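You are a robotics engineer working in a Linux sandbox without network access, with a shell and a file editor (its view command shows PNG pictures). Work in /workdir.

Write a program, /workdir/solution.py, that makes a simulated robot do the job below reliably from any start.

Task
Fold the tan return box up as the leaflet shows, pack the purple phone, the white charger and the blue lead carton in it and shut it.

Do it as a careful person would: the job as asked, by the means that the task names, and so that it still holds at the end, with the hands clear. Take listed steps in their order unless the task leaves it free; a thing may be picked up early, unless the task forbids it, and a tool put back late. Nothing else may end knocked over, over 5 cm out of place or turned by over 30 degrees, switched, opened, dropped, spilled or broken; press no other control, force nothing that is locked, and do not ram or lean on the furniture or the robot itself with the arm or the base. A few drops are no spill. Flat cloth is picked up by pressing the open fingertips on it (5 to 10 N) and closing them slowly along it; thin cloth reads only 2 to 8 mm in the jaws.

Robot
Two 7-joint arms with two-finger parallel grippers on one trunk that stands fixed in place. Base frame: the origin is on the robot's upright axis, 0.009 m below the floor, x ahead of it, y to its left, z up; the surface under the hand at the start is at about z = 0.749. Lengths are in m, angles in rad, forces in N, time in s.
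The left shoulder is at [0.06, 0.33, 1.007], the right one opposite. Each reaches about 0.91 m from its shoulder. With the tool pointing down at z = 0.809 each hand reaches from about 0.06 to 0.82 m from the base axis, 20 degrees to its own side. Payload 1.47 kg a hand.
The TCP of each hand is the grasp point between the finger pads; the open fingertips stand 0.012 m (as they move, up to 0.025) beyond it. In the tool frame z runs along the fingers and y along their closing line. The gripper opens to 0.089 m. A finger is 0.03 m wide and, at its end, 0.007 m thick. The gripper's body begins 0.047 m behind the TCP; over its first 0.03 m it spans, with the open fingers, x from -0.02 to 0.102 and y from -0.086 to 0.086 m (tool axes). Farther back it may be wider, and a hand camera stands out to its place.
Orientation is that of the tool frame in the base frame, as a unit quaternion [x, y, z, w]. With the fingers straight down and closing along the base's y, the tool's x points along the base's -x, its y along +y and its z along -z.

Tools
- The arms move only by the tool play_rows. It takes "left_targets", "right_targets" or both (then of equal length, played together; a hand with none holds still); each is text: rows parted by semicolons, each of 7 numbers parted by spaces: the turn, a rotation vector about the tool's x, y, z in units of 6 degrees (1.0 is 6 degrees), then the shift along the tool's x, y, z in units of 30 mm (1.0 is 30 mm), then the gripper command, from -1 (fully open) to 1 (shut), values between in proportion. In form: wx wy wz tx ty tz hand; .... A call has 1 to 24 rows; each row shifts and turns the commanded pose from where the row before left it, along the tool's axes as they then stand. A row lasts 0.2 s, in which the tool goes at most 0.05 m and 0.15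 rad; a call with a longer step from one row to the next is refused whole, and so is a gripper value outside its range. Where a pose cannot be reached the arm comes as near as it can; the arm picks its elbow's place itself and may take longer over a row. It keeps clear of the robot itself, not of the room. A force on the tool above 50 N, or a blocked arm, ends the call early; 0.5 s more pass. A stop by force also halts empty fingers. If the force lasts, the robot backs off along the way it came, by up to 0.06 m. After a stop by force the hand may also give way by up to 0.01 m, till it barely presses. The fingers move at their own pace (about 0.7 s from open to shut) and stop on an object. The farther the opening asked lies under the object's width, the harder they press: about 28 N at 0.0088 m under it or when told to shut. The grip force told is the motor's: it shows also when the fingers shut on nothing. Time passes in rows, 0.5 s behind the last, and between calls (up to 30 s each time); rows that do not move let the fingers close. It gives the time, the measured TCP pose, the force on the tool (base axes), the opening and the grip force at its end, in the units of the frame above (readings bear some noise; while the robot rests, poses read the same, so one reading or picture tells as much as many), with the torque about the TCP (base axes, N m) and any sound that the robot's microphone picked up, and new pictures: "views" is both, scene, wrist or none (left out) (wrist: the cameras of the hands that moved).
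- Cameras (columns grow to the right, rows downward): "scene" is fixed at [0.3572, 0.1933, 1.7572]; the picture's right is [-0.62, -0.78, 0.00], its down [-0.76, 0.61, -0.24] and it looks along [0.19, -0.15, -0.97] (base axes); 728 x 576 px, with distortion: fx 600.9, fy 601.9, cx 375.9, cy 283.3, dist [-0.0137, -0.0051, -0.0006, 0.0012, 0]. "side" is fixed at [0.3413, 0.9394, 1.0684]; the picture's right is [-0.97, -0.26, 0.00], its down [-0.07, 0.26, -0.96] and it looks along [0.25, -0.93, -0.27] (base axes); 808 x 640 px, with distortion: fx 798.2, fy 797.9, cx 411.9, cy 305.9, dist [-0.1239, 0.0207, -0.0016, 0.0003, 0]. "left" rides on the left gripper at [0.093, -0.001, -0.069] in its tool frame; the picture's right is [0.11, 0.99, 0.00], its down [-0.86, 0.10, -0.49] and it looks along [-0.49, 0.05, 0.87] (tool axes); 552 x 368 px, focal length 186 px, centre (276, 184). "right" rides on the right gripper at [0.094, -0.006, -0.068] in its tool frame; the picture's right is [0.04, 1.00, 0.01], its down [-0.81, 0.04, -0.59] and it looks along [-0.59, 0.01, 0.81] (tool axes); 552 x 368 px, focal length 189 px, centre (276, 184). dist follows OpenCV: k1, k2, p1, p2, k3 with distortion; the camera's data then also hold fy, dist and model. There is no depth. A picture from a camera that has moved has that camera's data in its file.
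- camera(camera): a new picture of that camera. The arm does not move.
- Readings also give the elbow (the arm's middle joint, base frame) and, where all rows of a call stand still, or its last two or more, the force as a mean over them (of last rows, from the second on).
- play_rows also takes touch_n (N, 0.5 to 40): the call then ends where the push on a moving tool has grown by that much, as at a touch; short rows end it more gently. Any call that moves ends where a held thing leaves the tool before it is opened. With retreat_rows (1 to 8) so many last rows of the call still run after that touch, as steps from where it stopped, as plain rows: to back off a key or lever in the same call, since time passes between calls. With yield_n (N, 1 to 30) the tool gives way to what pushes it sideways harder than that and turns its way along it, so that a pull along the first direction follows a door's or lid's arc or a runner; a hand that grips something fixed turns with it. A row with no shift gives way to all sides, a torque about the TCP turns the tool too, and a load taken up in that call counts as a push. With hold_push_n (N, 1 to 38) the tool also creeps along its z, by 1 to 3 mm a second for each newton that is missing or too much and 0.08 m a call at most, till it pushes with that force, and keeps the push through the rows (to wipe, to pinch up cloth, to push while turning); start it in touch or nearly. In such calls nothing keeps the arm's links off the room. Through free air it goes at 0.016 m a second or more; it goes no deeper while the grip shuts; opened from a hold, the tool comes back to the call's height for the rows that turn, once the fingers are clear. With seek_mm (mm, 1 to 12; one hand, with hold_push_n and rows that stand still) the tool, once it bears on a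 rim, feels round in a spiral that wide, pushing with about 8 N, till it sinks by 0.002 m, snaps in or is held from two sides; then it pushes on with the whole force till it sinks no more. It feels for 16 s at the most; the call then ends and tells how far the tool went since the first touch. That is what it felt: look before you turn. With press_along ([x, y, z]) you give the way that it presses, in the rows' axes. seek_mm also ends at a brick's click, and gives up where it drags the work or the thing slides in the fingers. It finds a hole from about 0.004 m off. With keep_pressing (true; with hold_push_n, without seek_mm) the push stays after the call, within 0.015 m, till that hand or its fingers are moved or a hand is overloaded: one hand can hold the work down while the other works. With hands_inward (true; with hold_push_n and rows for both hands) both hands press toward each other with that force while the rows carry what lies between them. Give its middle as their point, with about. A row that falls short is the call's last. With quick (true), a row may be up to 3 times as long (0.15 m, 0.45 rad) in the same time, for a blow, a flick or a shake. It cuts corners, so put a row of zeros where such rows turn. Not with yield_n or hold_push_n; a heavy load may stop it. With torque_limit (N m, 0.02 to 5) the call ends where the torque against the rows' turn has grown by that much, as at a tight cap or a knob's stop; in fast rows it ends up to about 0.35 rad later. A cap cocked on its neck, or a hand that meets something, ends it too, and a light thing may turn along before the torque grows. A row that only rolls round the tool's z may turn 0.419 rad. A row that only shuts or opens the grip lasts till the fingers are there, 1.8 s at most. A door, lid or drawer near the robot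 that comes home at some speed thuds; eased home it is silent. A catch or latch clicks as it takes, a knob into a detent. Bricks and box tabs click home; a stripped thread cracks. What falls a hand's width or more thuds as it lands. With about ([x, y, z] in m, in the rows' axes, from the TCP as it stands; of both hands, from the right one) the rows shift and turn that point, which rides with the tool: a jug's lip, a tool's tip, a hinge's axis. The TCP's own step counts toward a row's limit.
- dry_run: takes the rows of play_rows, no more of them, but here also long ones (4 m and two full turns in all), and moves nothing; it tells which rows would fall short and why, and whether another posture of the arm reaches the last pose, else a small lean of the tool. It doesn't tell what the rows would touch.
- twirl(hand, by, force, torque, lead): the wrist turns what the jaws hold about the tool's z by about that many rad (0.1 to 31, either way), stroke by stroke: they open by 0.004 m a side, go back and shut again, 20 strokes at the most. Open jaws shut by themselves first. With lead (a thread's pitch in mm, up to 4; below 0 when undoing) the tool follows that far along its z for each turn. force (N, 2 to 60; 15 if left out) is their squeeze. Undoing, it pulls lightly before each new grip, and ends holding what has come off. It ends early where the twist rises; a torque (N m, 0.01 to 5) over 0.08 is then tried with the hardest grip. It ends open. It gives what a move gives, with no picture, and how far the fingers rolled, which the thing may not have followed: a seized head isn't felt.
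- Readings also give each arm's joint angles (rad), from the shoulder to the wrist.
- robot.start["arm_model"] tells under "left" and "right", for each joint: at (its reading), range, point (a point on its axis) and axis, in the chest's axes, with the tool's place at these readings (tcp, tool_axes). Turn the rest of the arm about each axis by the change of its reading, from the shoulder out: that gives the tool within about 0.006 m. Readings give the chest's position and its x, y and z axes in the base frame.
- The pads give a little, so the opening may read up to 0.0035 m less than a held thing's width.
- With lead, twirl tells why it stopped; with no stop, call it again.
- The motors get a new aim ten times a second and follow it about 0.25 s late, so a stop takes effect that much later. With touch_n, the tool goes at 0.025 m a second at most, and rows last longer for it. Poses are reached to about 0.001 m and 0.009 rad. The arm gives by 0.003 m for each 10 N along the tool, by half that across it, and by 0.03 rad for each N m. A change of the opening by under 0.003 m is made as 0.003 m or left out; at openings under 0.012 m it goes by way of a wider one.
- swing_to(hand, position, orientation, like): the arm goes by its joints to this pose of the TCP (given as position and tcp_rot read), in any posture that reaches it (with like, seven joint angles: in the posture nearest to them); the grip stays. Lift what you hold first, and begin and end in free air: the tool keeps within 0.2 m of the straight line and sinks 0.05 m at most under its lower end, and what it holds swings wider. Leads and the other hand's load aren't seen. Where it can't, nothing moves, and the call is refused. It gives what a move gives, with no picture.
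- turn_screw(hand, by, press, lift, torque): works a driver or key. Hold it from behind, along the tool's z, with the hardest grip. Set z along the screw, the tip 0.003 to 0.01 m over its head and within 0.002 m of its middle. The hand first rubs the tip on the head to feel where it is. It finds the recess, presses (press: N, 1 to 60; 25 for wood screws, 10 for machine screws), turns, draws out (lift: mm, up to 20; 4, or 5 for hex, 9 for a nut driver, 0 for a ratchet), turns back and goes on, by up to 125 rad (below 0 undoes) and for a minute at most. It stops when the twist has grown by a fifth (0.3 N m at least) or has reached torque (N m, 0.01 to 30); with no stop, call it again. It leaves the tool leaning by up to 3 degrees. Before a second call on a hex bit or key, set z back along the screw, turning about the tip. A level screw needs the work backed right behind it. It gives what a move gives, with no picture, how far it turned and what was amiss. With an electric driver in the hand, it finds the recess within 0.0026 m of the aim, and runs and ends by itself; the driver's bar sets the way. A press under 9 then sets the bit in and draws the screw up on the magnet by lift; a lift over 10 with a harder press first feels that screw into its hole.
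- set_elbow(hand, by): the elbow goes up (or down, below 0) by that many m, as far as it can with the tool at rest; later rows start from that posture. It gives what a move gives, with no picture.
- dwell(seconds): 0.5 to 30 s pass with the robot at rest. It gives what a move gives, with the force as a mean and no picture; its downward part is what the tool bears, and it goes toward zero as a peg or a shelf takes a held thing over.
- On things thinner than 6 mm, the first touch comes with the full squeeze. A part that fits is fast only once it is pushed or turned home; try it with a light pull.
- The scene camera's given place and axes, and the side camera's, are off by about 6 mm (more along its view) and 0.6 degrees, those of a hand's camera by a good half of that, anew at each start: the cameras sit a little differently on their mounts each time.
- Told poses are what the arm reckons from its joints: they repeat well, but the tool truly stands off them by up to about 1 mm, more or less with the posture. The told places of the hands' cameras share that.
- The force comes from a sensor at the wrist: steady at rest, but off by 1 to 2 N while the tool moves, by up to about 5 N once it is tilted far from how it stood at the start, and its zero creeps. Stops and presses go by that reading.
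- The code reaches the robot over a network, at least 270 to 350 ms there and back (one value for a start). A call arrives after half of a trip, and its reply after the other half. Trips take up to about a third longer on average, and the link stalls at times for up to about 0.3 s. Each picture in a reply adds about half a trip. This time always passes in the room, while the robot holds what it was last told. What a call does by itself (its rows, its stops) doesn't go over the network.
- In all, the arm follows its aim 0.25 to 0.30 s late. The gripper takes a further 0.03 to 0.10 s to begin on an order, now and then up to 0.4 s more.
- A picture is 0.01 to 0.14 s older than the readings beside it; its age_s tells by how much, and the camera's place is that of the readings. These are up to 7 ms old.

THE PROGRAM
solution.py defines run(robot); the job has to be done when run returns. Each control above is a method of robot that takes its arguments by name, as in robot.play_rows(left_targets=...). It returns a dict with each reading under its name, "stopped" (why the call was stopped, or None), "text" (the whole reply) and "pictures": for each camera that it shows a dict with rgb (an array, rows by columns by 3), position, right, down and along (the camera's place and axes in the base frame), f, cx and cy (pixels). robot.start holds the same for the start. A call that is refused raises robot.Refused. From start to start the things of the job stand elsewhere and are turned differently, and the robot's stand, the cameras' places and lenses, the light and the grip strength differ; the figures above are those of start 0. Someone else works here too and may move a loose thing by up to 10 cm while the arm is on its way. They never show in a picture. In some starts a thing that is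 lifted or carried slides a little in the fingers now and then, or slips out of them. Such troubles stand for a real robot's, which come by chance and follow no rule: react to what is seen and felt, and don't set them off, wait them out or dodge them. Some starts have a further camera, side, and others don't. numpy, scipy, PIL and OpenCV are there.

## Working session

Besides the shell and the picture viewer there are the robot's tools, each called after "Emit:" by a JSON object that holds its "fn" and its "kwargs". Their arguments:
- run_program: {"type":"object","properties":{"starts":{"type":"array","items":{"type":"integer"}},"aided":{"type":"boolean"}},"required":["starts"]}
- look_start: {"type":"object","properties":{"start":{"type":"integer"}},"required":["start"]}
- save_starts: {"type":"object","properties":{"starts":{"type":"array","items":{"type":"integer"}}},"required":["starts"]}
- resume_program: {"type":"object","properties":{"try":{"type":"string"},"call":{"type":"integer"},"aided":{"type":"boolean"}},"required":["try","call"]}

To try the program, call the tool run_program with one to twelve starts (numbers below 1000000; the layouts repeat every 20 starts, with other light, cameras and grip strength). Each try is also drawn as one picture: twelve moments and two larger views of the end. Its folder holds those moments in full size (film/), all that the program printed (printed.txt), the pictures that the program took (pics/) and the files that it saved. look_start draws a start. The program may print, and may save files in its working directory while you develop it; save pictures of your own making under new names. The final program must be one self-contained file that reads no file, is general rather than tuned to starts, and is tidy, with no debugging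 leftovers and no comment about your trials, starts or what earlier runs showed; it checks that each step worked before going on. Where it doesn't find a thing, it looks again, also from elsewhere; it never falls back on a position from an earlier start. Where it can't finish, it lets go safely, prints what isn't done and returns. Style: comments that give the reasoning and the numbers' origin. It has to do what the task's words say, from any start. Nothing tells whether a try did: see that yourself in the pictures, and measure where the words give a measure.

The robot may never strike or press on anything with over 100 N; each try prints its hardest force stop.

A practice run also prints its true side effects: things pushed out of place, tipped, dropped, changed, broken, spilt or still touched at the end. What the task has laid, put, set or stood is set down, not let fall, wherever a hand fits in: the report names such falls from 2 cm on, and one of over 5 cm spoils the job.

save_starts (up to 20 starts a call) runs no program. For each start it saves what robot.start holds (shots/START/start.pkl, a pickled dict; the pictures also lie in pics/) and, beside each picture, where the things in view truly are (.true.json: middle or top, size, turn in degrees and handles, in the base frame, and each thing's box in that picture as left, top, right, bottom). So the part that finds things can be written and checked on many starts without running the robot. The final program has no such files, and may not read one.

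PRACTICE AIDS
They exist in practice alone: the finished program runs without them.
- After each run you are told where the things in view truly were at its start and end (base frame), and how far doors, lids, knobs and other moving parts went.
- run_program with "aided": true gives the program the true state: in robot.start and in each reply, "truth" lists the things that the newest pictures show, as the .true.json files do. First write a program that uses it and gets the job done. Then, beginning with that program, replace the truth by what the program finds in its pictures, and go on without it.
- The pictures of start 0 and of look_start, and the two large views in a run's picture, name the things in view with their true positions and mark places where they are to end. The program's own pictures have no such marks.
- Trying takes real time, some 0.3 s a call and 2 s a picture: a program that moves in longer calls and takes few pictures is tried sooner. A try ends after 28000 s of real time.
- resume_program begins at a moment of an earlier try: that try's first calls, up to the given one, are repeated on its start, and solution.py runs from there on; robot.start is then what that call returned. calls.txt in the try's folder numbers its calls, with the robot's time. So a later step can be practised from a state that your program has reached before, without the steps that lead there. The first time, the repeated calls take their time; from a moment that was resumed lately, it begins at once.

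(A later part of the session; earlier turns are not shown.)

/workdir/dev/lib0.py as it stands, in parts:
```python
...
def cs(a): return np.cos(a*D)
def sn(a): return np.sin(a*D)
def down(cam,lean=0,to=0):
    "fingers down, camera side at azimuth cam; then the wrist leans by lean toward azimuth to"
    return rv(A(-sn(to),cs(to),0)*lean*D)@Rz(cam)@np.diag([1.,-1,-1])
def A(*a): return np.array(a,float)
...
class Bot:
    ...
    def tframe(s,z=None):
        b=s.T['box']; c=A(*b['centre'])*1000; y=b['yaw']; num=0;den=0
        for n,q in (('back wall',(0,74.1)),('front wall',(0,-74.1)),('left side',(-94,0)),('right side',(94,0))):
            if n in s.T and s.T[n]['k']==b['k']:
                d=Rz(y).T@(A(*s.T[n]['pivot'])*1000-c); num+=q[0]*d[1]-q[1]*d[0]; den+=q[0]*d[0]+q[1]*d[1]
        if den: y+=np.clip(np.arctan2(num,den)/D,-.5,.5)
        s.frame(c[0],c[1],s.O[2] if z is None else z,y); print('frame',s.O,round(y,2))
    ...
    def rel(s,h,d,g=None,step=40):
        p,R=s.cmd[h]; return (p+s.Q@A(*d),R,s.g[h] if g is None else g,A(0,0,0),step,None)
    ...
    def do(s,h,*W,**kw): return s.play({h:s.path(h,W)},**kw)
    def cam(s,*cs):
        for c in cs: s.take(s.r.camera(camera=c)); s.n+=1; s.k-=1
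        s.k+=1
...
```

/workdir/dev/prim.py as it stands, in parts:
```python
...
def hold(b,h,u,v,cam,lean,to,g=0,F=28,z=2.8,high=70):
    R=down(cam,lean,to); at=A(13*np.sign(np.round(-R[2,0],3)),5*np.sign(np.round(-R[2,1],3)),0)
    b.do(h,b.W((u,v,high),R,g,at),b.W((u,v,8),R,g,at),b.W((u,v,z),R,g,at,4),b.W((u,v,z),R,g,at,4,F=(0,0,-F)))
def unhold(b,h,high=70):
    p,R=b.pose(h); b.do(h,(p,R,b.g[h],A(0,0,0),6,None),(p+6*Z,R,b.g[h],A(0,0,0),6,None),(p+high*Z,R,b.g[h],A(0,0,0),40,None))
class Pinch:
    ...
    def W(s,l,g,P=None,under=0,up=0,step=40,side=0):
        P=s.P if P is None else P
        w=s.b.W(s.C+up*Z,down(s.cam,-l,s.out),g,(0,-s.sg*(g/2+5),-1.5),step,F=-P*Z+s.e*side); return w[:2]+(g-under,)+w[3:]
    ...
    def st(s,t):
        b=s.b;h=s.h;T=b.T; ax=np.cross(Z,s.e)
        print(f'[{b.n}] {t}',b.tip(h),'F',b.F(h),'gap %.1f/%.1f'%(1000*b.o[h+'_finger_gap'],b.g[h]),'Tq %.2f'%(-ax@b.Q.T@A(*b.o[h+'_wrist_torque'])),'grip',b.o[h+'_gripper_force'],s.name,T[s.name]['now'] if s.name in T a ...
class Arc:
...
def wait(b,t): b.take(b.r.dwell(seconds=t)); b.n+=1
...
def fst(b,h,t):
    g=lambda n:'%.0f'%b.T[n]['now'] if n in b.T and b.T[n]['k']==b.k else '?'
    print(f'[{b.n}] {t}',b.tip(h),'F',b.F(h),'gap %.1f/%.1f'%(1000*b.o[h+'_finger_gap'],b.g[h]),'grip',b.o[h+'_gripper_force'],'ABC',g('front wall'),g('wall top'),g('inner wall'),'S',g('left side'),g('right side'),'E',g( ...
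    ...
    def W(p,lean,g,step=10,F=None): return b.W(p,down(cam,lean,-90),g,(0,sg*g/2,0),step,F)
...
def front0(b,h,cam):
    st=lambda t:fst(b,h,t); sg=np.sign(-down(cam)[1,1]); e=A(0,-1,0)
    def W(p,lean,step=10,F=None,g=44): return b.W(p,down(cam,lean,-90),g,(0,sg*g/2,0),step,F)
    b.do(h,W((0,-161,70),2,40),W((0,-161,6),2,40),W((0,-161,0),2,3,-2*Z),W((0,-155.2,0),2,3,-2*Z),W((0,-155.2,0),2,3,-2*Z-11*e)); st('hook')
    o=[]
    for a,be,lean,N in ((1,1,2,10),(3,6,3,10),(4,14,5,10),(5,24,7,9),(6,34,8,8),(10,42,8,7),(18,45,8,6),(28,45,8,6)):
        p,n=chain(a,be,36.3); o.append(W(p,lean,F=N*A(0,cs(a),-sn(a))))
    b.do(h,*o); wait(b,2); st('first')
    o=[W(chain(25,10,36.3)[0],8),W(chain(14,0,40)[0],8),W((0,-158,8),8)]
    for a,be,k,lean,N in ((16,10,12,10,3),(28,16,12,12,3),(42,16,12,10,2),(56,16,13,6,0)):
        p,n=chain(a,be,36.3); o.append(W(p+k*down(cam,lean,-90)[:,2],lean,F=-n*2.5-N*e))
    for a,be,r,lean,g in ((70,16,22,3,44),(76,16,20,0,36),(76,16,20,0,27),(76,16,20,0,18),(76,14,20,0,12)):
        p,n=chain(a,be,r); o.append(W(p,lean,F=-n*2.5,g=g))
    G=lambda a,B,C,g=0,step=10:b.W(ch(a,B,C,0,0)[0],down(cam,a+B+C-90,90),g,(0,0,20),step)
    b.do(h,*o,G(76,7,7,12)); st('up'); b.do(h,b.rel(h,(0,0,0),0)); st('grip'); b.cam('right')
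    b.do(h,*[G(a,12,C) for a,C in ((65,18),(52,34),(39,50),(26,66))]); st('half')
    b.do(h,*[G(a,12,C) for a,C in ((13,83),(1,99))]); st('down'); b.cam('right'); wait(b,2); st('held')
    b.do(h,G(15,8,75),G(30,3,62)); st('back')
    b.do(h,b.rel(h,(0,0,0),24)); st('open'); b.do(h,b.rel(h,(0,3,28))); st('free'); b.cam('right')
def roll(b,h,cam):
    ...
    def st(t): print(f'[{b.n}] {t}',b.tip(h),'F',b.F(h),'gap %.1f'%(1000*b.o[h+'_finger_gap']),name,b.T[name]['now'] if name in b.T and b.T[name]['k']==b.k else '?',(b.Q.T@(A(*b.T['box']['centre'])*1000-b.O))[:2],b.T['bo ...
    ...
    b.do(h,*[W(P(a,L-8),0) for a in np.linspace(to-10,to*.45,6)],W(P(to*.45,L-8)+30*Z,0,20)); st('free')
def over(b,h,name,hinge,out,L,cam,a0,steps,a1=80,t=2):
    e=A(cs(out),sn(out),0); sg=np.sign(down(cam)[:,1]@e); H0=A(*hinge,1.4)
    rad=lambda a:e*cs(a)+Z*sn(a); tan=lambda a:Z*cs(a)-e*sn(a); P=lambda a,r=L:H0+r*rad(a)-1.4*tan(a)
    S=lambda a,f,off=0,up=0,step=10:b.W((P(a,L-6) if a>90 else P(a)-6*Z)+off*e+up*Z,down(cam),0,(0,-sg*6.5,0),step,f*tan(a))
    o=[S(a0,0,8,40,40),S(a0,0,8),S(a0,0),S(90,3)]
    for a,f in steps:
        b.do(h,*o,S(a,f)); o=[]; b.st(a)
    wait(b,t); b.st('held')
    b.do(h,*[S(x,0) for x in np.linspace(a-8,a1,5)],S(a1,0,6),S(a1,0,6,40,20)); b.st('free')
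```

Emit:
{"fn": "resume_program", "kwargs": {"try": "035_start0", "call": 77, "aided": true}}

```text
start 0: the program ran to its end; ended at 266 s after 37 calls; force stops 0; side effects: return box is still touched; picture: runs/036_start0/film.png
truly, at the start (base frame, m): tan return box middle [0.558, 0.165, 0.751], turned 2.0 degrees; purple phone middle [0.631, -0.121, 0.784], turned 4.0 degrees; tan return box inside top [0.558, 0.166, 0.752], turned 2.0 degrees; white charger middle [0.559, -0.155, 0.766], turned 148.0 degrees; blue lead carton middle [0.484, -0.155, 0.765], turned 112.0 degrees; tan return box back wall middle [0.555, 0.258, 0.751], turned to -0.0 degrees (shut 90.0, open 0.0); tan return box right back ear middle [0.668, 0.26, 0.751], turned to 0.0 degrees (shut 90.0, open 0.0); tan return box lid middle [0.553, 0.346, 0.751], turned to 0.0 degrees (shut 90.0, open 0.0); tan return box right lid wing middle [0.656, 0.351, 0.751], turned to 0.0 degrees (shut 90.0, open 0.0); tan return box right side middle [0.671, 0.168, 0.751], turned to 0.0 degrees (shut 90.0, open 0.0); tan return box left back ear middle [0.443, 0.254, 0.751], turned to 0.0 degrees (shut 90.0, open 0.0); red job board middle [0.564, -0.139, 0.762], turned -74.0 degrees; tan return box left lid wing middle [0.449, 0.345, 0.751], turned to 0.0 degrees (shut 90.0, open 0.0); tan return box lid flap middle [0.55, 0.429, 0.751], turned to 0.0 degrees (shut 90.0, open 0.0); tan return box left side middle [0.445, 0.161, 0.751], turned to 0.0 degrees (shut 90.0, open 0.0); tan return box front wall middle [0.561, 0.071, 0.751], turned to -0.0 degrees (shut 90.0, open 0.0)
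truly, at the end (base frame, m): tan return box middle [0.558, 0.164, 0.751], turned 1.0 degrees; purple phone middle [0.631, -0.121, 0.784], turned 4.0 degrees; tan return box inside top [0.558, 0.166, 0.752], turned 1.0 degrees; white charger middle [0.559, -0.155, 0.766], turned 148.0 degrees; blue lead carton middle [0.484, -0.155, 0.765], turned 112.0 degrees; tan return box back wall middle [0.556, 0.257, 0.751], turned to 0.0 degrees (shut 90.0, open 0.0); tan return box left back ear middle [0.485, 0.233, 0.769], turned to 90.9 degrees (shut 90.0, open 0.0); tan return box right back ear middle [0.633, 0.237, 0.773], turned to 88.5 degrees (shut 90.0, open 0.0); tan return box wall top middle [0.56, 0.048, 0.751], turned to 0.9 degrees (shut 90.0, open 0.0); tan return box front wall middle [0.56, 0.071, 0.751], turned to 0.4 degrees (shut 90.0, open 0.0); tan return box inner wall middle [0.561, 0.026, 0.752], turned to 1.0 degrees (shut 90.0, open 0.0); tan return box right front ear middle [0.634, 0.093, 0.774], turned to 85.5 degrees (shut 90.0, open 0.0); tan return box left front ear middle [0.49, 0.093, 0.769], turned to 92.7 degrees (shut 90.0, open 0.0); tan return box left side middle [0.465, 0.162, 0.77], turned to 92.2 degrees (shut 90.0, open 0.0); tan return box right side middle [0.656, 0.166, 0.77], turned to 78.8 degrees (shut 90.0, open 0.0); tan return box lid middle [0.554, 0.345, 0.751], turned to -0.0 degrees (shut 90.0, open 0.0)
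truly, parts that move: tan return box back wall turns from 90 (shut) to 0 (open) degrees: -0 at the start, -0.2 to -0 on the way, 0 at the end; tan return box right back ear turns from 90 (shut) to 0 (open) degrees: 0 at the start, -70.3 to 155.8 on the way, 88.5 at the end; tan return box lid turns from 90 (shut) to 0 (open) degrees: 0 at the start, 0 to 0 on the way, -0 at the end; tan return box right lid wing turns from 90 (shut) to 0 (open) degrees: 0 at the start, 0 to 0 on the way, 0 at the end; tan return box right side turns from 90 (shut) to 0 (open) degrees: 0 at the start, 0 to 158.4 on the way, 78.8 at the end; tan return box left back ear turns from 90 (shut) to 0 (open) degrees: 0 at the start, -41.9 to 159.3 on the way, 90.9 at the end; tan return box left lid wing turns from 90 (shut) to 0 (open) degrees: 0 at the start, 0 to 0 on the way, 0 at the end; tan return box lid flap turns from 90 (shut) to 0 (open) degrees: 0 at the start, 0 to 0 on the way, 0 at the end
3 LS=92 RBE=88 RFE=86 RS=79 | box [0. 0. 2.] 1.0 0 
[8] held t=213.8 l:[ 0.4 45.5  3.6] F[-2.4  1.2 25.1] g0.0 r:[102.6 -59.8  72.2] F[-0.5 -0.2 -0.2] g0.0 LBE=91 LFE=93 LS=92 RBE=88 RFE=86 RS=79 | box [0. 0. 2.] 1.0 0 
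   note: ['right hand out of reach, approached as far as the arm can: row 1 (row 1: the arm is stretched; short by 0.008 m and 0.017 rad)']
   off right [-10.4 -16.7  -2.8]
[9] free t=215.0 l:[ 0.4 45.5  3.6] F[-2.   1.1 25. ] g0.0 r:[102.1 -60.2  70.5] F[-0.4 -0.3  0.1] g0.0 LBE=91 LFE=93 LS=92 RBE=88 RFE=86 RS=79 | box [0. 0. 2.] 1.0 0 
frame [557. 164. 749.] 1.34
[12] hook [   0.2 -132.2    1.3] F [ 0.1 -9.2  1.4] gap 45.2/44.0 grip 3.6 ABC -0 0 0 S 92 79 E 93 86 [0. 0.] 1.0
   stopped: stopped in row 3 (right hand): the held thing left the tool; the commanded pose is now the measured one
[15] first [ -0.9 -98.2  61.7] F [-0.3 -0.5  0.1] gap 43.6/44.0 grip 0.1 ABC 0 1 1 S 92 79 E 93 86 [ 1. -0.] 1.0
[17] up [  0.6 -84.3  66.1] F [-0.3 -0.3  0. ] gap 11.6/12.0 grip 0.0 ABC 0 1 1 S 92 79 E 93 86 [ 1. -0.] 1.0
[18] grip [  0.4 -84.8  66.9] F [-0.3 -0.3  0.1] gap 0.0/0.0 grip 22.9 ABC 0 1 1 S 92 79 E 93 86 [ 1. -0.] 1.0
[20] half [   0.9 -109.3   42.8] F [-0.6 -0.4 -0.1] gap 0.0/0.0 grip 22.6 ABC 0 1 1 S 92 79 E 93 86 [ 1. -0.] 1.0
[21] down [   0.9 -111.4   23.5] F [-0.3 -0.5 -0.6] gap 0.0/0.0 grip 22.6 ABC 0 1 1 S 92 79 E 93 86 [ 1. -0.] 1.0
[23] held [   0.8 -111.4   23.3] F [-0.4 -0.6 -0.5] gap 0.0/0.0 grip 22.6 ABC 0 1 1 S 92 79 E 93 86 [ 1. -0.] 1.0
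[24] back [   0.6 -111.4   45.2] F [-0.4 -0.3 -0.1] gap 0.0/0.0 grip 22.7 ABC 0 1 1 S 92 79 E 93 86 [ 1. -0.] 1.0
[25] open [   0.5 -111.6   44.1] F [-0.3 -0.7 -0.1] gap 24.1/24.0 grip 0.0 ABC 0 1 1 S 92 79 E 93 86 [ 1. -0.] 1.0
[26] free [   0.8 -108.2   73.3] F [-0.4 -0.5  0.1] gap 24.1/24.0 grip 0.0 ABC 0 1 1 S 92 79 E 93 86 [ 1. -0.] 1.0
[28] up [ -0.9 -50.9  45.3] F [-0.5 -0.2  0.2] gap 0.0/0.0 grip 22.8 ABC 0 1 1 S 92 79 E 93 86 [ 1. -0.] 1.0
[30] 110 [ -1.8 -50.3  31.2] F [-1.   0.5  0.4] gap 0.0/0.0 grip 22.6 ABC 0 1 1 S 92 79 E 93 86 [ 1. -0.] 1.0
[31] 136 [ -2.3 -54.5  30.2] F [-0.6  0.6  0.4] gap 0.0/0.0 grip 22.6 ABC 0 1 1 S 92 79 E 93 86 [ 1. -0.] 1.0
[33] 146 [ -1.6 -55.6  27.4] F [-0.6  0.7  0.5] gap 0.0/0.0 grip 22.4 ABC 0 1 1 S 92 79 E 93 86 [ 1. -0.] 1.0
[35] held [ -2.2 -55.8  27.3] F [-0.6  0.6  0.5] gap 0.0/0.0 grip 22.8 ABC 0 1 1 S 92 79 E 93 86 [ 1. -0.] 1.0
[36] free [  0.3 -98.5  66.2] F [-0.6  0.9  0.5] gap 0.0/0.0 grip 22.0 ABC 0 1 1 S 92 79 E 93 86 [ 1. -0.] 1.0
```

```bash
cd /workdir && ./v - 'pics.*right' 3 1
```

```text
8 (1104, 1656, 3)
```

View /workdir/dev/a.png

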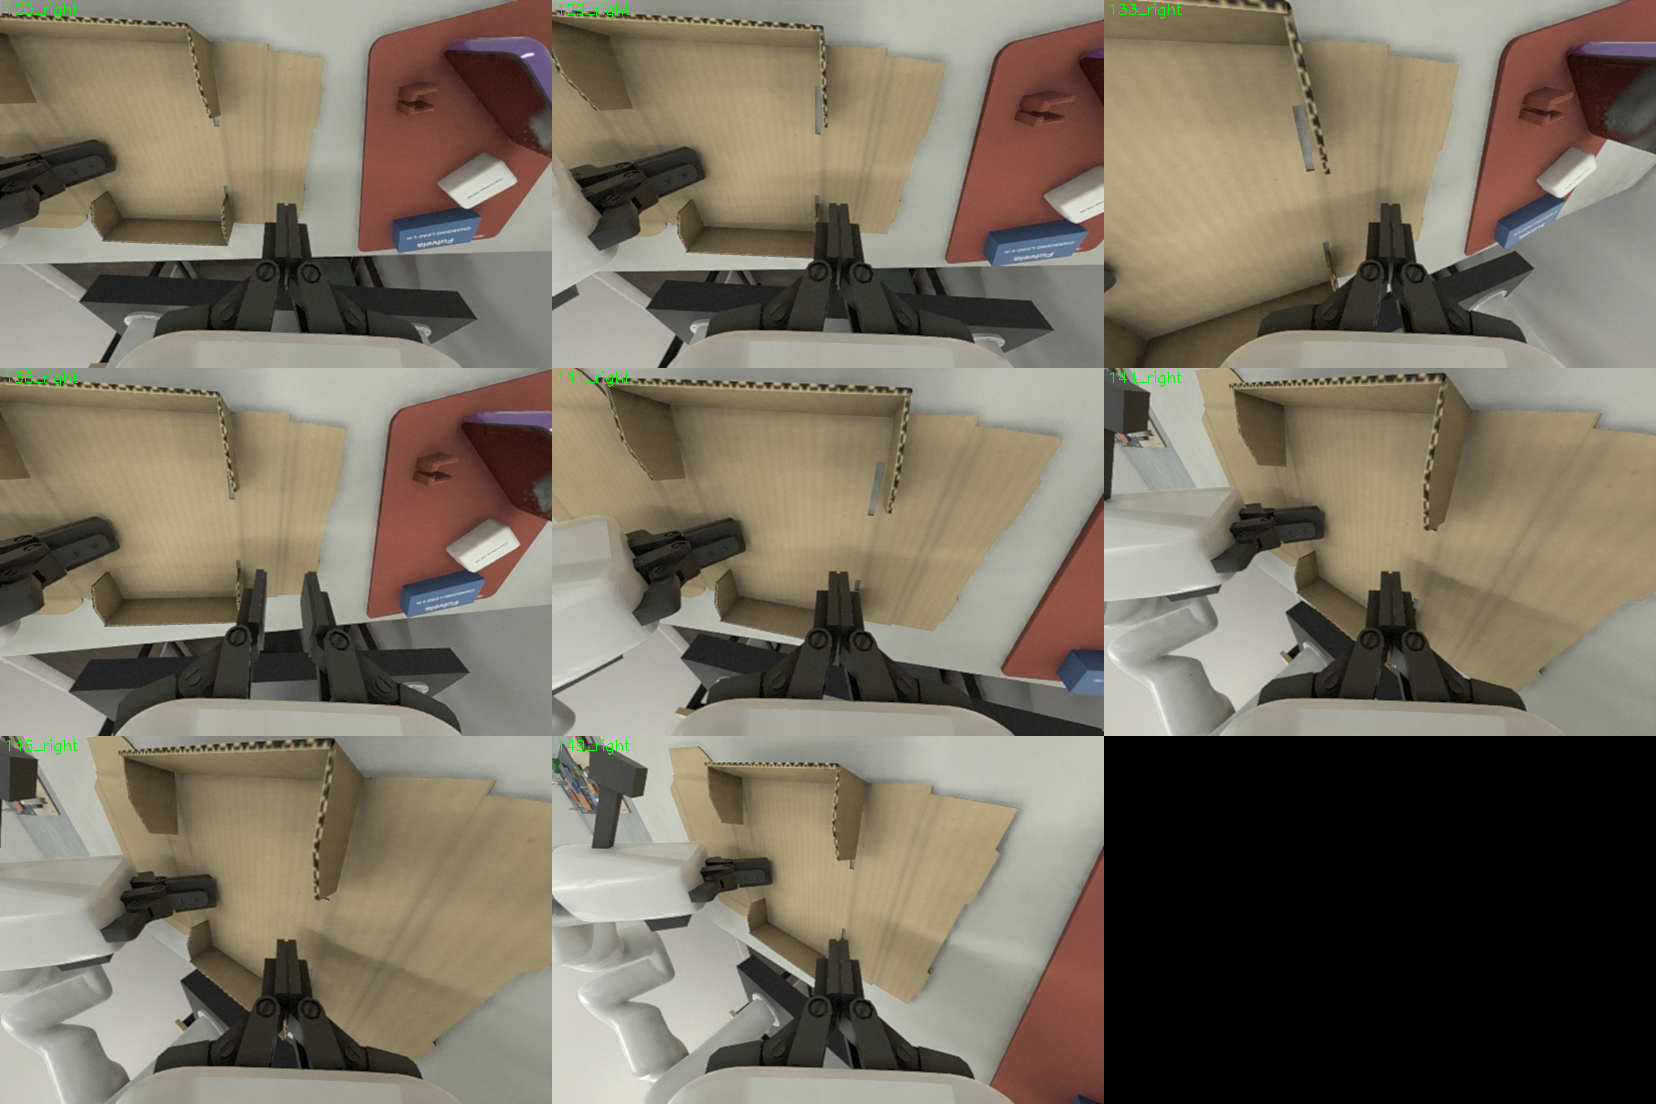

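```bash
cd /workdir && python3 - <<'EOF'
s=open('dev/prim.py').read()
s=s.replace("def over(b,h,name,hinge,out,L,cam,a0,steps,a1=80,t=2):","def over(b,h,name,hinge,out,L,cam,a0,steps,a1=80,t=2,lean=0):")
s=s.replace("+off*e+up*Z,down(cam),0,","+off*e+up*Z,down(cam,lean,-90),0,")
s=s.replace("""    b.do(h,W((0,-161,70),2,40),W((0,-161,6),2,40),W((0,-161,0),2,3,-2*Z),W((0,-155.2,0),2,3,-2*Z),W((0,-155.2,0),2,3,-2*Z-11*e)); st('hook')
    o=[]
""","""    b.do(h,W((0,-161,70),2,40),W((0,-161,6),2,40),W((0,-161,0),2,3,-3*Z)); st('land')
    o=[W((0,-155.2,0),2,3,-3*Z)]+[W((0,-155.2,0),2,3,-3*Z-12*e)]*3
""")
s=s.replace("b.do(h,*o); wait(b,2); st('first')","b.do(h,*o); wait(b,2); st('first'); assert b.T['front wall']['now']>20")
open('dev/prim.py','w').write(s)
EOF
cat > dev/e2.py <<'EOF'
def run(robot):
    b=Bot(robot); b.cam('right'); b.tframe(749); W=b.W; b.st()
    unhold(b,'left',40); hold(b,'left',0,50,360,35,90,F=38,high=10)
    over(b,'right','right side',(94,-45),0,38,-90,75,((92,3),),85,lean=15)
    b.do('right',W((0,-130,80),down(0))); b.cam('right'); b.tframe()
    front0(b,'right',0); roll(b,'right',0)
EOF
cat dev/lib0.py dev/prim.py dev/e2.py > solution.py; sed -n 85,89p runs/036_start0/calls.txt
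```

```text
85 213.8 s dwell
86 215.0 s play_rows
87 218.5 s play_rows
88 218.8 s camera
89 222.2 s play_rows
```

Emit:
{"fn": "resume_program", "kwargs": {"try": "036_start0", "call": 87, "aided": true}}

```text
start 0: the program ran to its end; ended at 284 s after 33 calls; force stops 0; side effects: return box is still touched; picture: runs/037_start0/film.png
truly, at the start (base frame, m): tan return box middle [0.558, 0.165, 0.751], turned 2.0 degrees; purple phone middle [0.631, -0.121, 0.784], turned 4.0 degrees; tan return box inside top [0.558, 0.166, 0.752], turned 2.0 degrees; white charger middle [0.559, -0.155, 0.766], turned 148.0 degrees; blue lead carton middle [0.484, -0.155, 0.765], turned 112.0 degrees; tan return box back wall middle [0.555, 0.258, 0.751], turned to -0.0 degrees (shut 90.0, open 0.0); tan return box right back ear middle [0.668, 0.26, 0.751], turned to 0.0 degrees (shut 90.0, open 0.0); tan return box lid middle [0.553, 0.346, 0.751], turned to 0.0 degrees (shut 90.0, open 0.0); tan return box right lid wing middle [0.656, 0.351, 0.751], turned to 0.0 degrees (shut 90.0, open 0.0); tan return box right side middle [0.671, 0.168, 0.751], turned to 0.0 degrees (shut 90.0, open 0.0); tan return box left back ear middle [0.443, 0.254, 0.751], turned to 0.0 degrees (shut 90.0, open 0.0); red job board middle [0.564, -0.139, 0.762], turned -74.0 degrees; tan return box left lid wing middle [0.449, 0.345, 0.751], turned to 0.0 degrees (shut 90.0, open 0.0); tan return box lid flap middle [0.55, 0.429, 0.751], turned to 0.0 degrees (shut 90.0, open 0.0); tan return box left side middle [0.445, 0.161, 0.751], turned to 0.0 degrees (shut 90.0, open 0.0); tan return box front wall middle [0.561, 0.071, 0.751], turned to -0.0 degrees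 (shut 90.0, open 0.0)
truly, at the end (base frame, m): tan return box middle [0.556, 0.164, 0.751], turned 1.0 degrees; purple phone middle [0.631, -0.121, 0.784], turned 4.0 degrees; tan return box inside top [0.556, 0.166, 0.752], turned 1.0 degrees; white charger middle [0.559, -0.155, 0.766], turned 148.0 degrees; blue lead carton middle [0.484, -0.155, 0.765], turned 112.0 degrees; tan return box inner wall middle [0.558, 0.071, 0.8], turned to 72.3 degrees (shut 90.0, open 0.0); tan return box back wall middle [0.554, 0.258, 0.751], turned to 0.0 degrees (shut 90.0, open 0.0); tan return box wall top middle [0.558, 0.063, 0.782], turned to 1.5 degrees (shut 90.0, open 0.0); tan return box right back ear middle [0.628, 0.237, 0.771], turned to 88.5 degrees (shut 90.0, open 0.0); tan return box front wall middle [0.557, 0.078, 0.765], turned to 48.6 degrees (shut 90.0, open 0.0); tan return box left back ear middle [0.483, 0.233, 0.769], turned to 90.9 degrees (shut 90.0, open 0.0); tan return box right front ear middle [0.629, 0.093, 0.771], turned to 85.5 degrees (shut 90.0, open 0.0); tan return box left front ear middle [0.487, 0.094, 0.769], turned to 92.7 degrees (shut 90.0, open 0.0); tan return box right side middle [0.651, 0.166, 0.77], turned to 87.0 degrees (shut 90.0, open 0.0); tan return box left side middle [0.463, 0.163, 0.77], turned to 92.2 degrees (shut 90.0, open 0.0); tan return box lid middle [0.553, 0.346, 0.751], turned to -0.0 degrees (shut 90.0, open 0.0)
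truly, parts that move: tan return box back wall turns from 90 (shut) to 0 (open) degrees: -0 at the start, -0 to -0 on the way, 0 at the end; tan return box right back ear turns from 90 (shut) to 0 (open) degrees: 0 at the start, 0 to 88.5 on the way, 88.5 at the end; tan return box lid turns from 90 (shut) to 0 (open) degrees: 0 at the start, 0 to 0 on the way, -0 at the end; tan return box right lid wing turns from 90 (shut) to 0 (open) degrees: 0 at the start, 0 to 0 on the way, 0 at the end; tan return box right side turns from 90 (shut) to 0 (open) degrees: 0 at the start, 0 to 87 on the way, 87 at the end; tan return box left back ear turns from 90 (shut) to 0 (open) degrees: 0 at the start, 0 to 90.9 on the way, 90.9 at the end; tan return box left lid wing turns from 90 (shut) to 0 (open) degrees: 0 at the start, 0 to 0 on the way, 0 at the end; tan return box lid flap turns from 90 (shut) to 0 (open) degrees: 0 at the start, 0 to 0 on the way, 0 at the end
e: ['right hand out of reach, approached as far as the arm can: row 13 (row 13: the arm is stretched; short by 0.009 m and 0.087 rad)']
   off right [12.1 -4.3 39.6]
[4] 92 t=226.8 l:[ 0.9 45.8  3.7] F[-3.3  1.1 29.5] g0.0 r:[111.  -49.5  72.1] F[-0.7  0.2  0.6] g0.0 LBE=91 LFE=93 LS=92 RBE=88 RFE=86 RS=79 | box [-2.  0.  2.] 1.0 0 
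[5] held t=229.7 l:[ 1.  45.8  3.7] F[-2.9  0.9 29. ] g0.0 r:[111.3 -49.9  72.3] F[-0.4 -0.2  0.2] g0.0 LBE=91 LFE=93 LS=92 RBE=88 RFE=86 RS=79 | box [-1.  0.  2.] 1.0 0 
[6] free t=232.7 l:[ 1.  45.8  3.7] F[-2.8  1.  29.2] g0.0 r:[111.5 -45.4  72.9] F[-0.5  0.1  0.2] g0.0 LBE=91 LFE=93 LS=92 RBE=88 RFE=86 RS=82 | box [-1.  0.  2.] 1.0 0 
frame [556. 164. 749.] 1.38
[9] land [  -0.7 -137.5    1.2] F [-1.3 -0.7  4.6] gap 43.9/44.0 grip 0.7 ABC 0 -0 0 S 92 82 E 93 86 [0. 0.] 1.0
[11] first [   0.1 -103.1   62.2] F [-0.7 -6.6  3.9] gap 44.9/44.0 grip 3.1 ABC 36 13 12 S 92 82 E 93 86 [0. 1.] 1.0
[13] up [ -0.7 -84.   65.9] F [ 0.2 -1.4 -1. ] gap 11.9/12.0 grip 0.3 ABC 73 6 5 S 92 82 E 93 86 [0. 1.] 1.0
[14] grip [ -0.2 -84.6  65.9] F [ 0.9 -0.1  0.4] gap 3.3/0.0 grip 24.8 ABC 74 7 7 S 92 82 E 93 86 [0. 1.] 1.0
[16] half [  -0.4 -107.4   44.4] F [1.6 1.2 3.4] gap 3.3/0.0 grip 25.4 ABC 28 13 61 S 92 82 E 93 86 [0. 1.] 1.0
[17] down [  -0.2 -110.    24.8] F [2.2 0.8 3.6] gap 3.3/0.0 grip 25.0 ABC 3 10 98 S 92 82 E 93 86 [0. 1.] 1.0
[19] held [  -0.3 -110.    24.6] F [2.5 1.  3. ] gap 3.3/0.0 grip 25.2 ABC 3 9 99 S 92 82 E 93 86 [0. 1.] 1.0
[20] back [  -0.6 -110.9   43.8] F [ 2.1  1.2 -0.4] gap 2.6/0.0 grip 24.8 ABC 28 3 64 S 92 82 E 93 86 [0. 1.] 1.0
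[21] open [  -1.1 -110.9   43.8] F [-0.1 -0.3 -0.5] gap 24.1/24.0 grip 0.1 ABC 26 1 55 S 92 82 E 93 86 [0. 1.] 1.0
[22] free [  -1.5 -109.1   70. ] F [-0.1 -0.3 -1. ] gap 24.1/24.0 grip 0.0 ABC 26 1 55 S 92 82 E 93 86 [0. 1.] 1.0
[24] up [ -1.7 -50.8  47.1] F [ 0.4 -1.5  3.4] gap 0.0/0.0 grip 22.9 ABC 82 8 92 S 92 82 E 93 88 [0. 1.] 1.0
[26] 110 [ -1.2 -48.1  38.8] F [-0.8  0.4 10.6] gap 0.0/0.0 grip 22.4 ABC 85 11 111 S 92 83 E 93 88 [0. 1.] 1.0
[27] 136 [ -2.1 -45.   37.6] F [ 4.2 10.2  6.1] gap 0.0/0.0 grip 23.1 ABC 88 10 125 S 92 85 E 93 89 [0. 1.] 1.0
[29] 146 [ -2.4 -45.5  37.9] F [ 3.8 10.   9.8] gap 0.0/0.0 grip 22.8 ABC 87 10 125 S 92 86 E 93 89 [0. 1.] 1.0
[31] held [ -2.4 -46.2  37.2] F [ 2.2  8.5 10.4] gap 0.0/0.0 grip 22.7 ABC 87 10 127 S 92 87 E 93 89 [0. 0.] 1.0
[32] free [ -1.1 -98.5  65.5] F [-0.5  0.8  0.5] gap 0.0/0.0 grip 22.8 ABC 49 2 72 S 92 87 E 93 86 [0. 0.] 1.0
```

```bash
cd /workdir && cat >> dev/prim.py <<'EOF'
def front2(b,h,cam):
    st=lambda t:fst(b,h,t); sg=np.sign(-down(cam)[1,1])
    def W(p,lean,g,step=10,F=None): return b.W(p,down(cam,lean,-90),g,(0,sg*g/2,0),step,F)
    wall=lambda a,r,off=0:A(0,-74.1,1.4)+r*A(0,-cs(a),sn(a))+(1.4+off)*A(0,-sn(a),-cs(a))
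    b.do(h,W((0,-120,70),38,0,20),W((0,-125,60),38,60,20),W((0,-125,60),38,60,20),W(wall(40,36,4),38,60,15),*[W(wall(a,35),38,60,F=3*A(0,sn(a),cs(a))) for a in (55,72,89)]); st('wall'); b.cam('right')
    F=A(0,4,0)
    b.do(h,*[W(wall(89,35),38,g,F=F) for g in (52,44,36,30,30)]); st('30')
    b.do(h,W(wall(89,35),3,30,F=F)); st('upright'); b.cam('right')
    for z,g in ((28,24),(22,18),(18,13),(18,8)):
        b.do(h,W((0,-75.5,z),2 if g>20 else 0,g,3,F=F*.5)); st(g)
    b.cam('right')
    for k in range(3): b.do(h,b.rel(h,(0,0,-4),step=2)); st('down')
    b.do(h,b.rel(h,(0,0,0),16)); st('open'); b.cam('right')
EOF
cat > dev/e2.py <<'EOF'
def run(robot):
    b=Bot(robot); b.cam('right'); b.tframe(749); W=b.W; b.st()
    front2(b,'right',0)
    b.do('right',b.rel('right',(0,0,0),40)); fst(b,'right','wide');b.cam('right')
EOF
cat dev/lib0.py dev/prim.py dev/e2.py > solution.py; tail -2 runs/037_start0/calls.txt
```

```text
119 283.3 s play_rows
120 283.6 s camera
```

Emit:
{"fn": "resume_program", "kwargs": {"try": "037_start0", "call": 119, "aided": true}}

```text
start 0: the program ran to its end; ended at 309 s after 18 calls; force stops 0; side effects: return box is still touched; return box roll is still touched; picture: runs/038_start0/film.png
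truly, at the start (base frame, m): tan return box middle [0.558, 0.165, 0.751], turned 2.0 degrees; purple phone middle [0.631, -0.121, 0.784], turned 4.0 degrees; tan return box inside top [0.558, 0.166, 0.752], turned 2.0 degrees; white charger middle [0.559, -0.155, 0.766], turned 148.0 degrees; blue lead carton middle [0.484, -0.155, 0.765], turned 112.0 degrees; tan return box back wall middle [0.555, 0.258, 0.751], turned to -0.0 degrees (shut 90.0, open 0.0); tan return box right back ear middle [0.668, 0.26, 0.751], turned to 0.0 degrees (shut 90.0, open 0.0); tan return box lid middle [0.553, 0.346, 0.751], turned to 0.0 degrees (shut 90.0, open 0.0); tan return box right lid wing middle [0.656, 0.351, 0.751], turned to 0.0 degrees (shut 90.0, open 0.0); tan return box right side middle [0.671, 0.168, 0.751], turned to 0.0 degrees (shut 90.0, open 0.0); tan return box left back ear middle [0.443, 0.254, 0.751], turned to 0.0 degrees (shut 90.0, open 0.0); red job board middle [0.564, -0.139, 0.762], turned -74.0 degrees; tan return box left lid wing middle [0.449, 0.345, 0.751], turned to 0.0 degrees (shut 90.0, open 0.0); tan return box lid flap middle [0.55, 0.429, 0.751], turned to 0.0 degrees (shut 90.0, open 0.0); tan return box left side middle [0.445, 0.161, 0.751], turned to 0.0 degrees (shut 90.0, open 0.0); tan return box front wall middle [0.561, 0.071, 0.751], turned to -0.0 degrees (shut 90.0, open 0.0)
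truly, at the end (base frame, m): tan return box middle [0.557, 0.165, 0.751], turned 1.0 degrees; purple phone middle [0.631, -0.121, 0.784], turned 4.0 degrees; tan return box inside top [0.557, 0.167, 0.752], turned 1.0 degrees; white charger middle [0.559, -0.155, 0.766], turned 148.0 degrees; blue lead carton middle [0.484, -0.155, 0.765], turned 112.0 degrees; tan return box inner wall middle [0.558, 0.094, 0.801], turned to 81.2 degrees (shut 90.0, open 0.0); tan return box wall top middle [0.558, 0.078, 0.79], turned to 4.2 degrees (shut 90.0, open 0.0); tan return box front wall middle [0.558, 0.085, 0.769], turned to 71.5 degrees (shut 90.0, open 0.0); tan return box back wall middle [0.555, 0.258, 0.751], turned to 0.0 degrees (shut 90.0, open 0.0); tan return box right back ear middle [0.628, 0.238, 0.771], turned to 88.5 degrees (shut 90.0, open 0.0); tan return box left back ear middle [0.484, 0.234, 0.769], turned to 90.9 degrees (shut 90.0, open 0.0); tan return box right front ear middle [0.63, 0.095, 0.771], turned to 87.3 degrees (shut 90.0, open 0.0); tan return box left front ear middle [0.488, 0.093, 0.769], turned to 91.1 degrees (shut 90.0, open 0.0); tan return box right side middle [0.652, 0.167, 0.77], turned to 87.1 degrees (shut 90.0, open 0.0); tan return box left side middle [0.463, 0.163, 0.77], turned to 91.9 degrees (shut 90.0, open 0.0); tan return box lid middle [0.553, 0.346, 0.751], turned to -0.0 degrees (shut 90.0, open 0.0)
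truly, parts that move: tan return box back wall turns from 90 (shut) to 0 (open) degrees: -0 at the start, -0 to -0 on the way, 0 at the end; tan return box right back ear turns from 90 (shut) to 0 (open) degrees: 0 at the start, 0 to 88.5 on the way, 88.5 at the end; tan return box lid turns from 90 (shut) to 0 (open) degrees: 0 at the start, 0 to 0 on the way, -0 at the end; tan return box right lid wing turns from 90 (shut) to 0 (open) degrees: 0 at the start, 0 to 0 on the way, 0 at the end; tan return box right side turns from 90 (shut) to 0 (open) degrees: 0 at the start, 0 to 88.6 on the way, 87.1 at the end; tan return box left back ear turns from 90 (shut) to 0 (open) degrees: 0 at the start, 0 to 90.9 on the way, 90.9 at the end; tan return box left lid wing turns from 90 (shut) to 0 (open) degrees: 0 at the start, 0 to 0 on the way, 0 at the end; tan return box lid flap turns from 90 (shut) to 0 (open) degrees: 0 at the start, 0 to 0 on the way, 0 at the end
frame [556. 164. 749.] 0.86
[1]  t=282.5 l:[ 2.3 45.6  3.7] F[-1.1  0.7 28.6] g0.0 r:[  0.5 -98.7  65.9] F[-0.4  0.8  0.4] g0.0 FW=48 IW=73 LBE=91 LFE=93 LS=92 RBE=88 RFE=86 RS=87 WT=2 | box [0. 0. 2.] 1.0 0 
[2] wall [ -0.6 -50.3  55. ] F [-1.  -2.4 -0.1] gap 60.7/60.0 grip 1.7 ABC 89 2 73 S 92 86 E 93 89 [0. 0.] 1.0
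[4] 30 [ -0.3 -61.6  46.2] F [-0.1 -1.6  0.5] gap 30.4/30.0 grip 1.3 ABC 90 2 73 S 92 86 E 93 90 [0. 0.] 1.0
[5] upright [ -1.  -58.9  38.3] F [-0.7 -3.8  0.6] gap 30.4/30.0 grip 1.6 ABC 91 5 100 S 92 86 E 93 92 [0. 0.] 1.0
[7] 24 [ -0.7 -61.1  37.7] F [-6.7 -6.2 13.2] gap 25.7/24.0 grip 5.4 ABC 91 5 105 S 92 86 E 98 97 [0. 1.] 1.0
[8] 18 [ -0.5 -63.4  36.9] F [-11.5  -9.8  22.3] gap 20.8/18.0 grip 7.9 ABC 91 5 111 S 92 86 E 105 104 [0. 1.] 1.0
[9] 13 [  1.8 -66.4  27.9] F [-3.8 -5.8 12.7] gap 15.5/13.0 grip 5.6 ABC 91 10 136 S 92 88 E 92 90 [1. 1.] 1.0
[10] 8 [  2.  -66.6  27.6] F [-1.6 -2.5 10.8] gap 15.2/8.0 grip 16.4 ABC 91 10 137 S 92 88 E 92 90 [1. 1.] 1.0
[12] down [  1.9 -66.6  27.5] F [-4.7 -4.7 16.6] gap 15.2/8.0 grip 15.6 ABC 91 10 137 S 92 88 E 92 90 [1. 1.] 1.0
[13] down [  1.9 -66.6  26.8] F [-7.7 -7.3 22.4] gap 14.9/8.0 grip 15.1 ABC 91 12 137 S 92 88 E 92 90 [1. 1.] 1.0
[14] down [  2.2 -67.   26.1] F [-9.8 -9.2 27.9] gap 14.5/8.0 grip 15.5 ABC 91 16 136 S 92 88 E 91 90 [1. 1.] 1.0
[15] open [  1.9 -66.1  28.7] F [ 0.1 -0.2  2.9] gap 18.8/16.0 grip 5.3 ABC 88 8 132 S 92 89 E 91 89 [1. 1.] 1.0
   off right [ 2.2  2.  19. ]
[17] wide [  2.  -67.4  26.4] F [-1.2 -1.5 -0.6] gap 40.3/40.0 grip 0.6 ABC 71 4 81 S 92 87 E 91 87 [1. 1.] 1.0
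```

```bash
cd /workdir && ./v - 'pics.*right' 3 1.1
```

```text
6 (810, 1821, 3)
```

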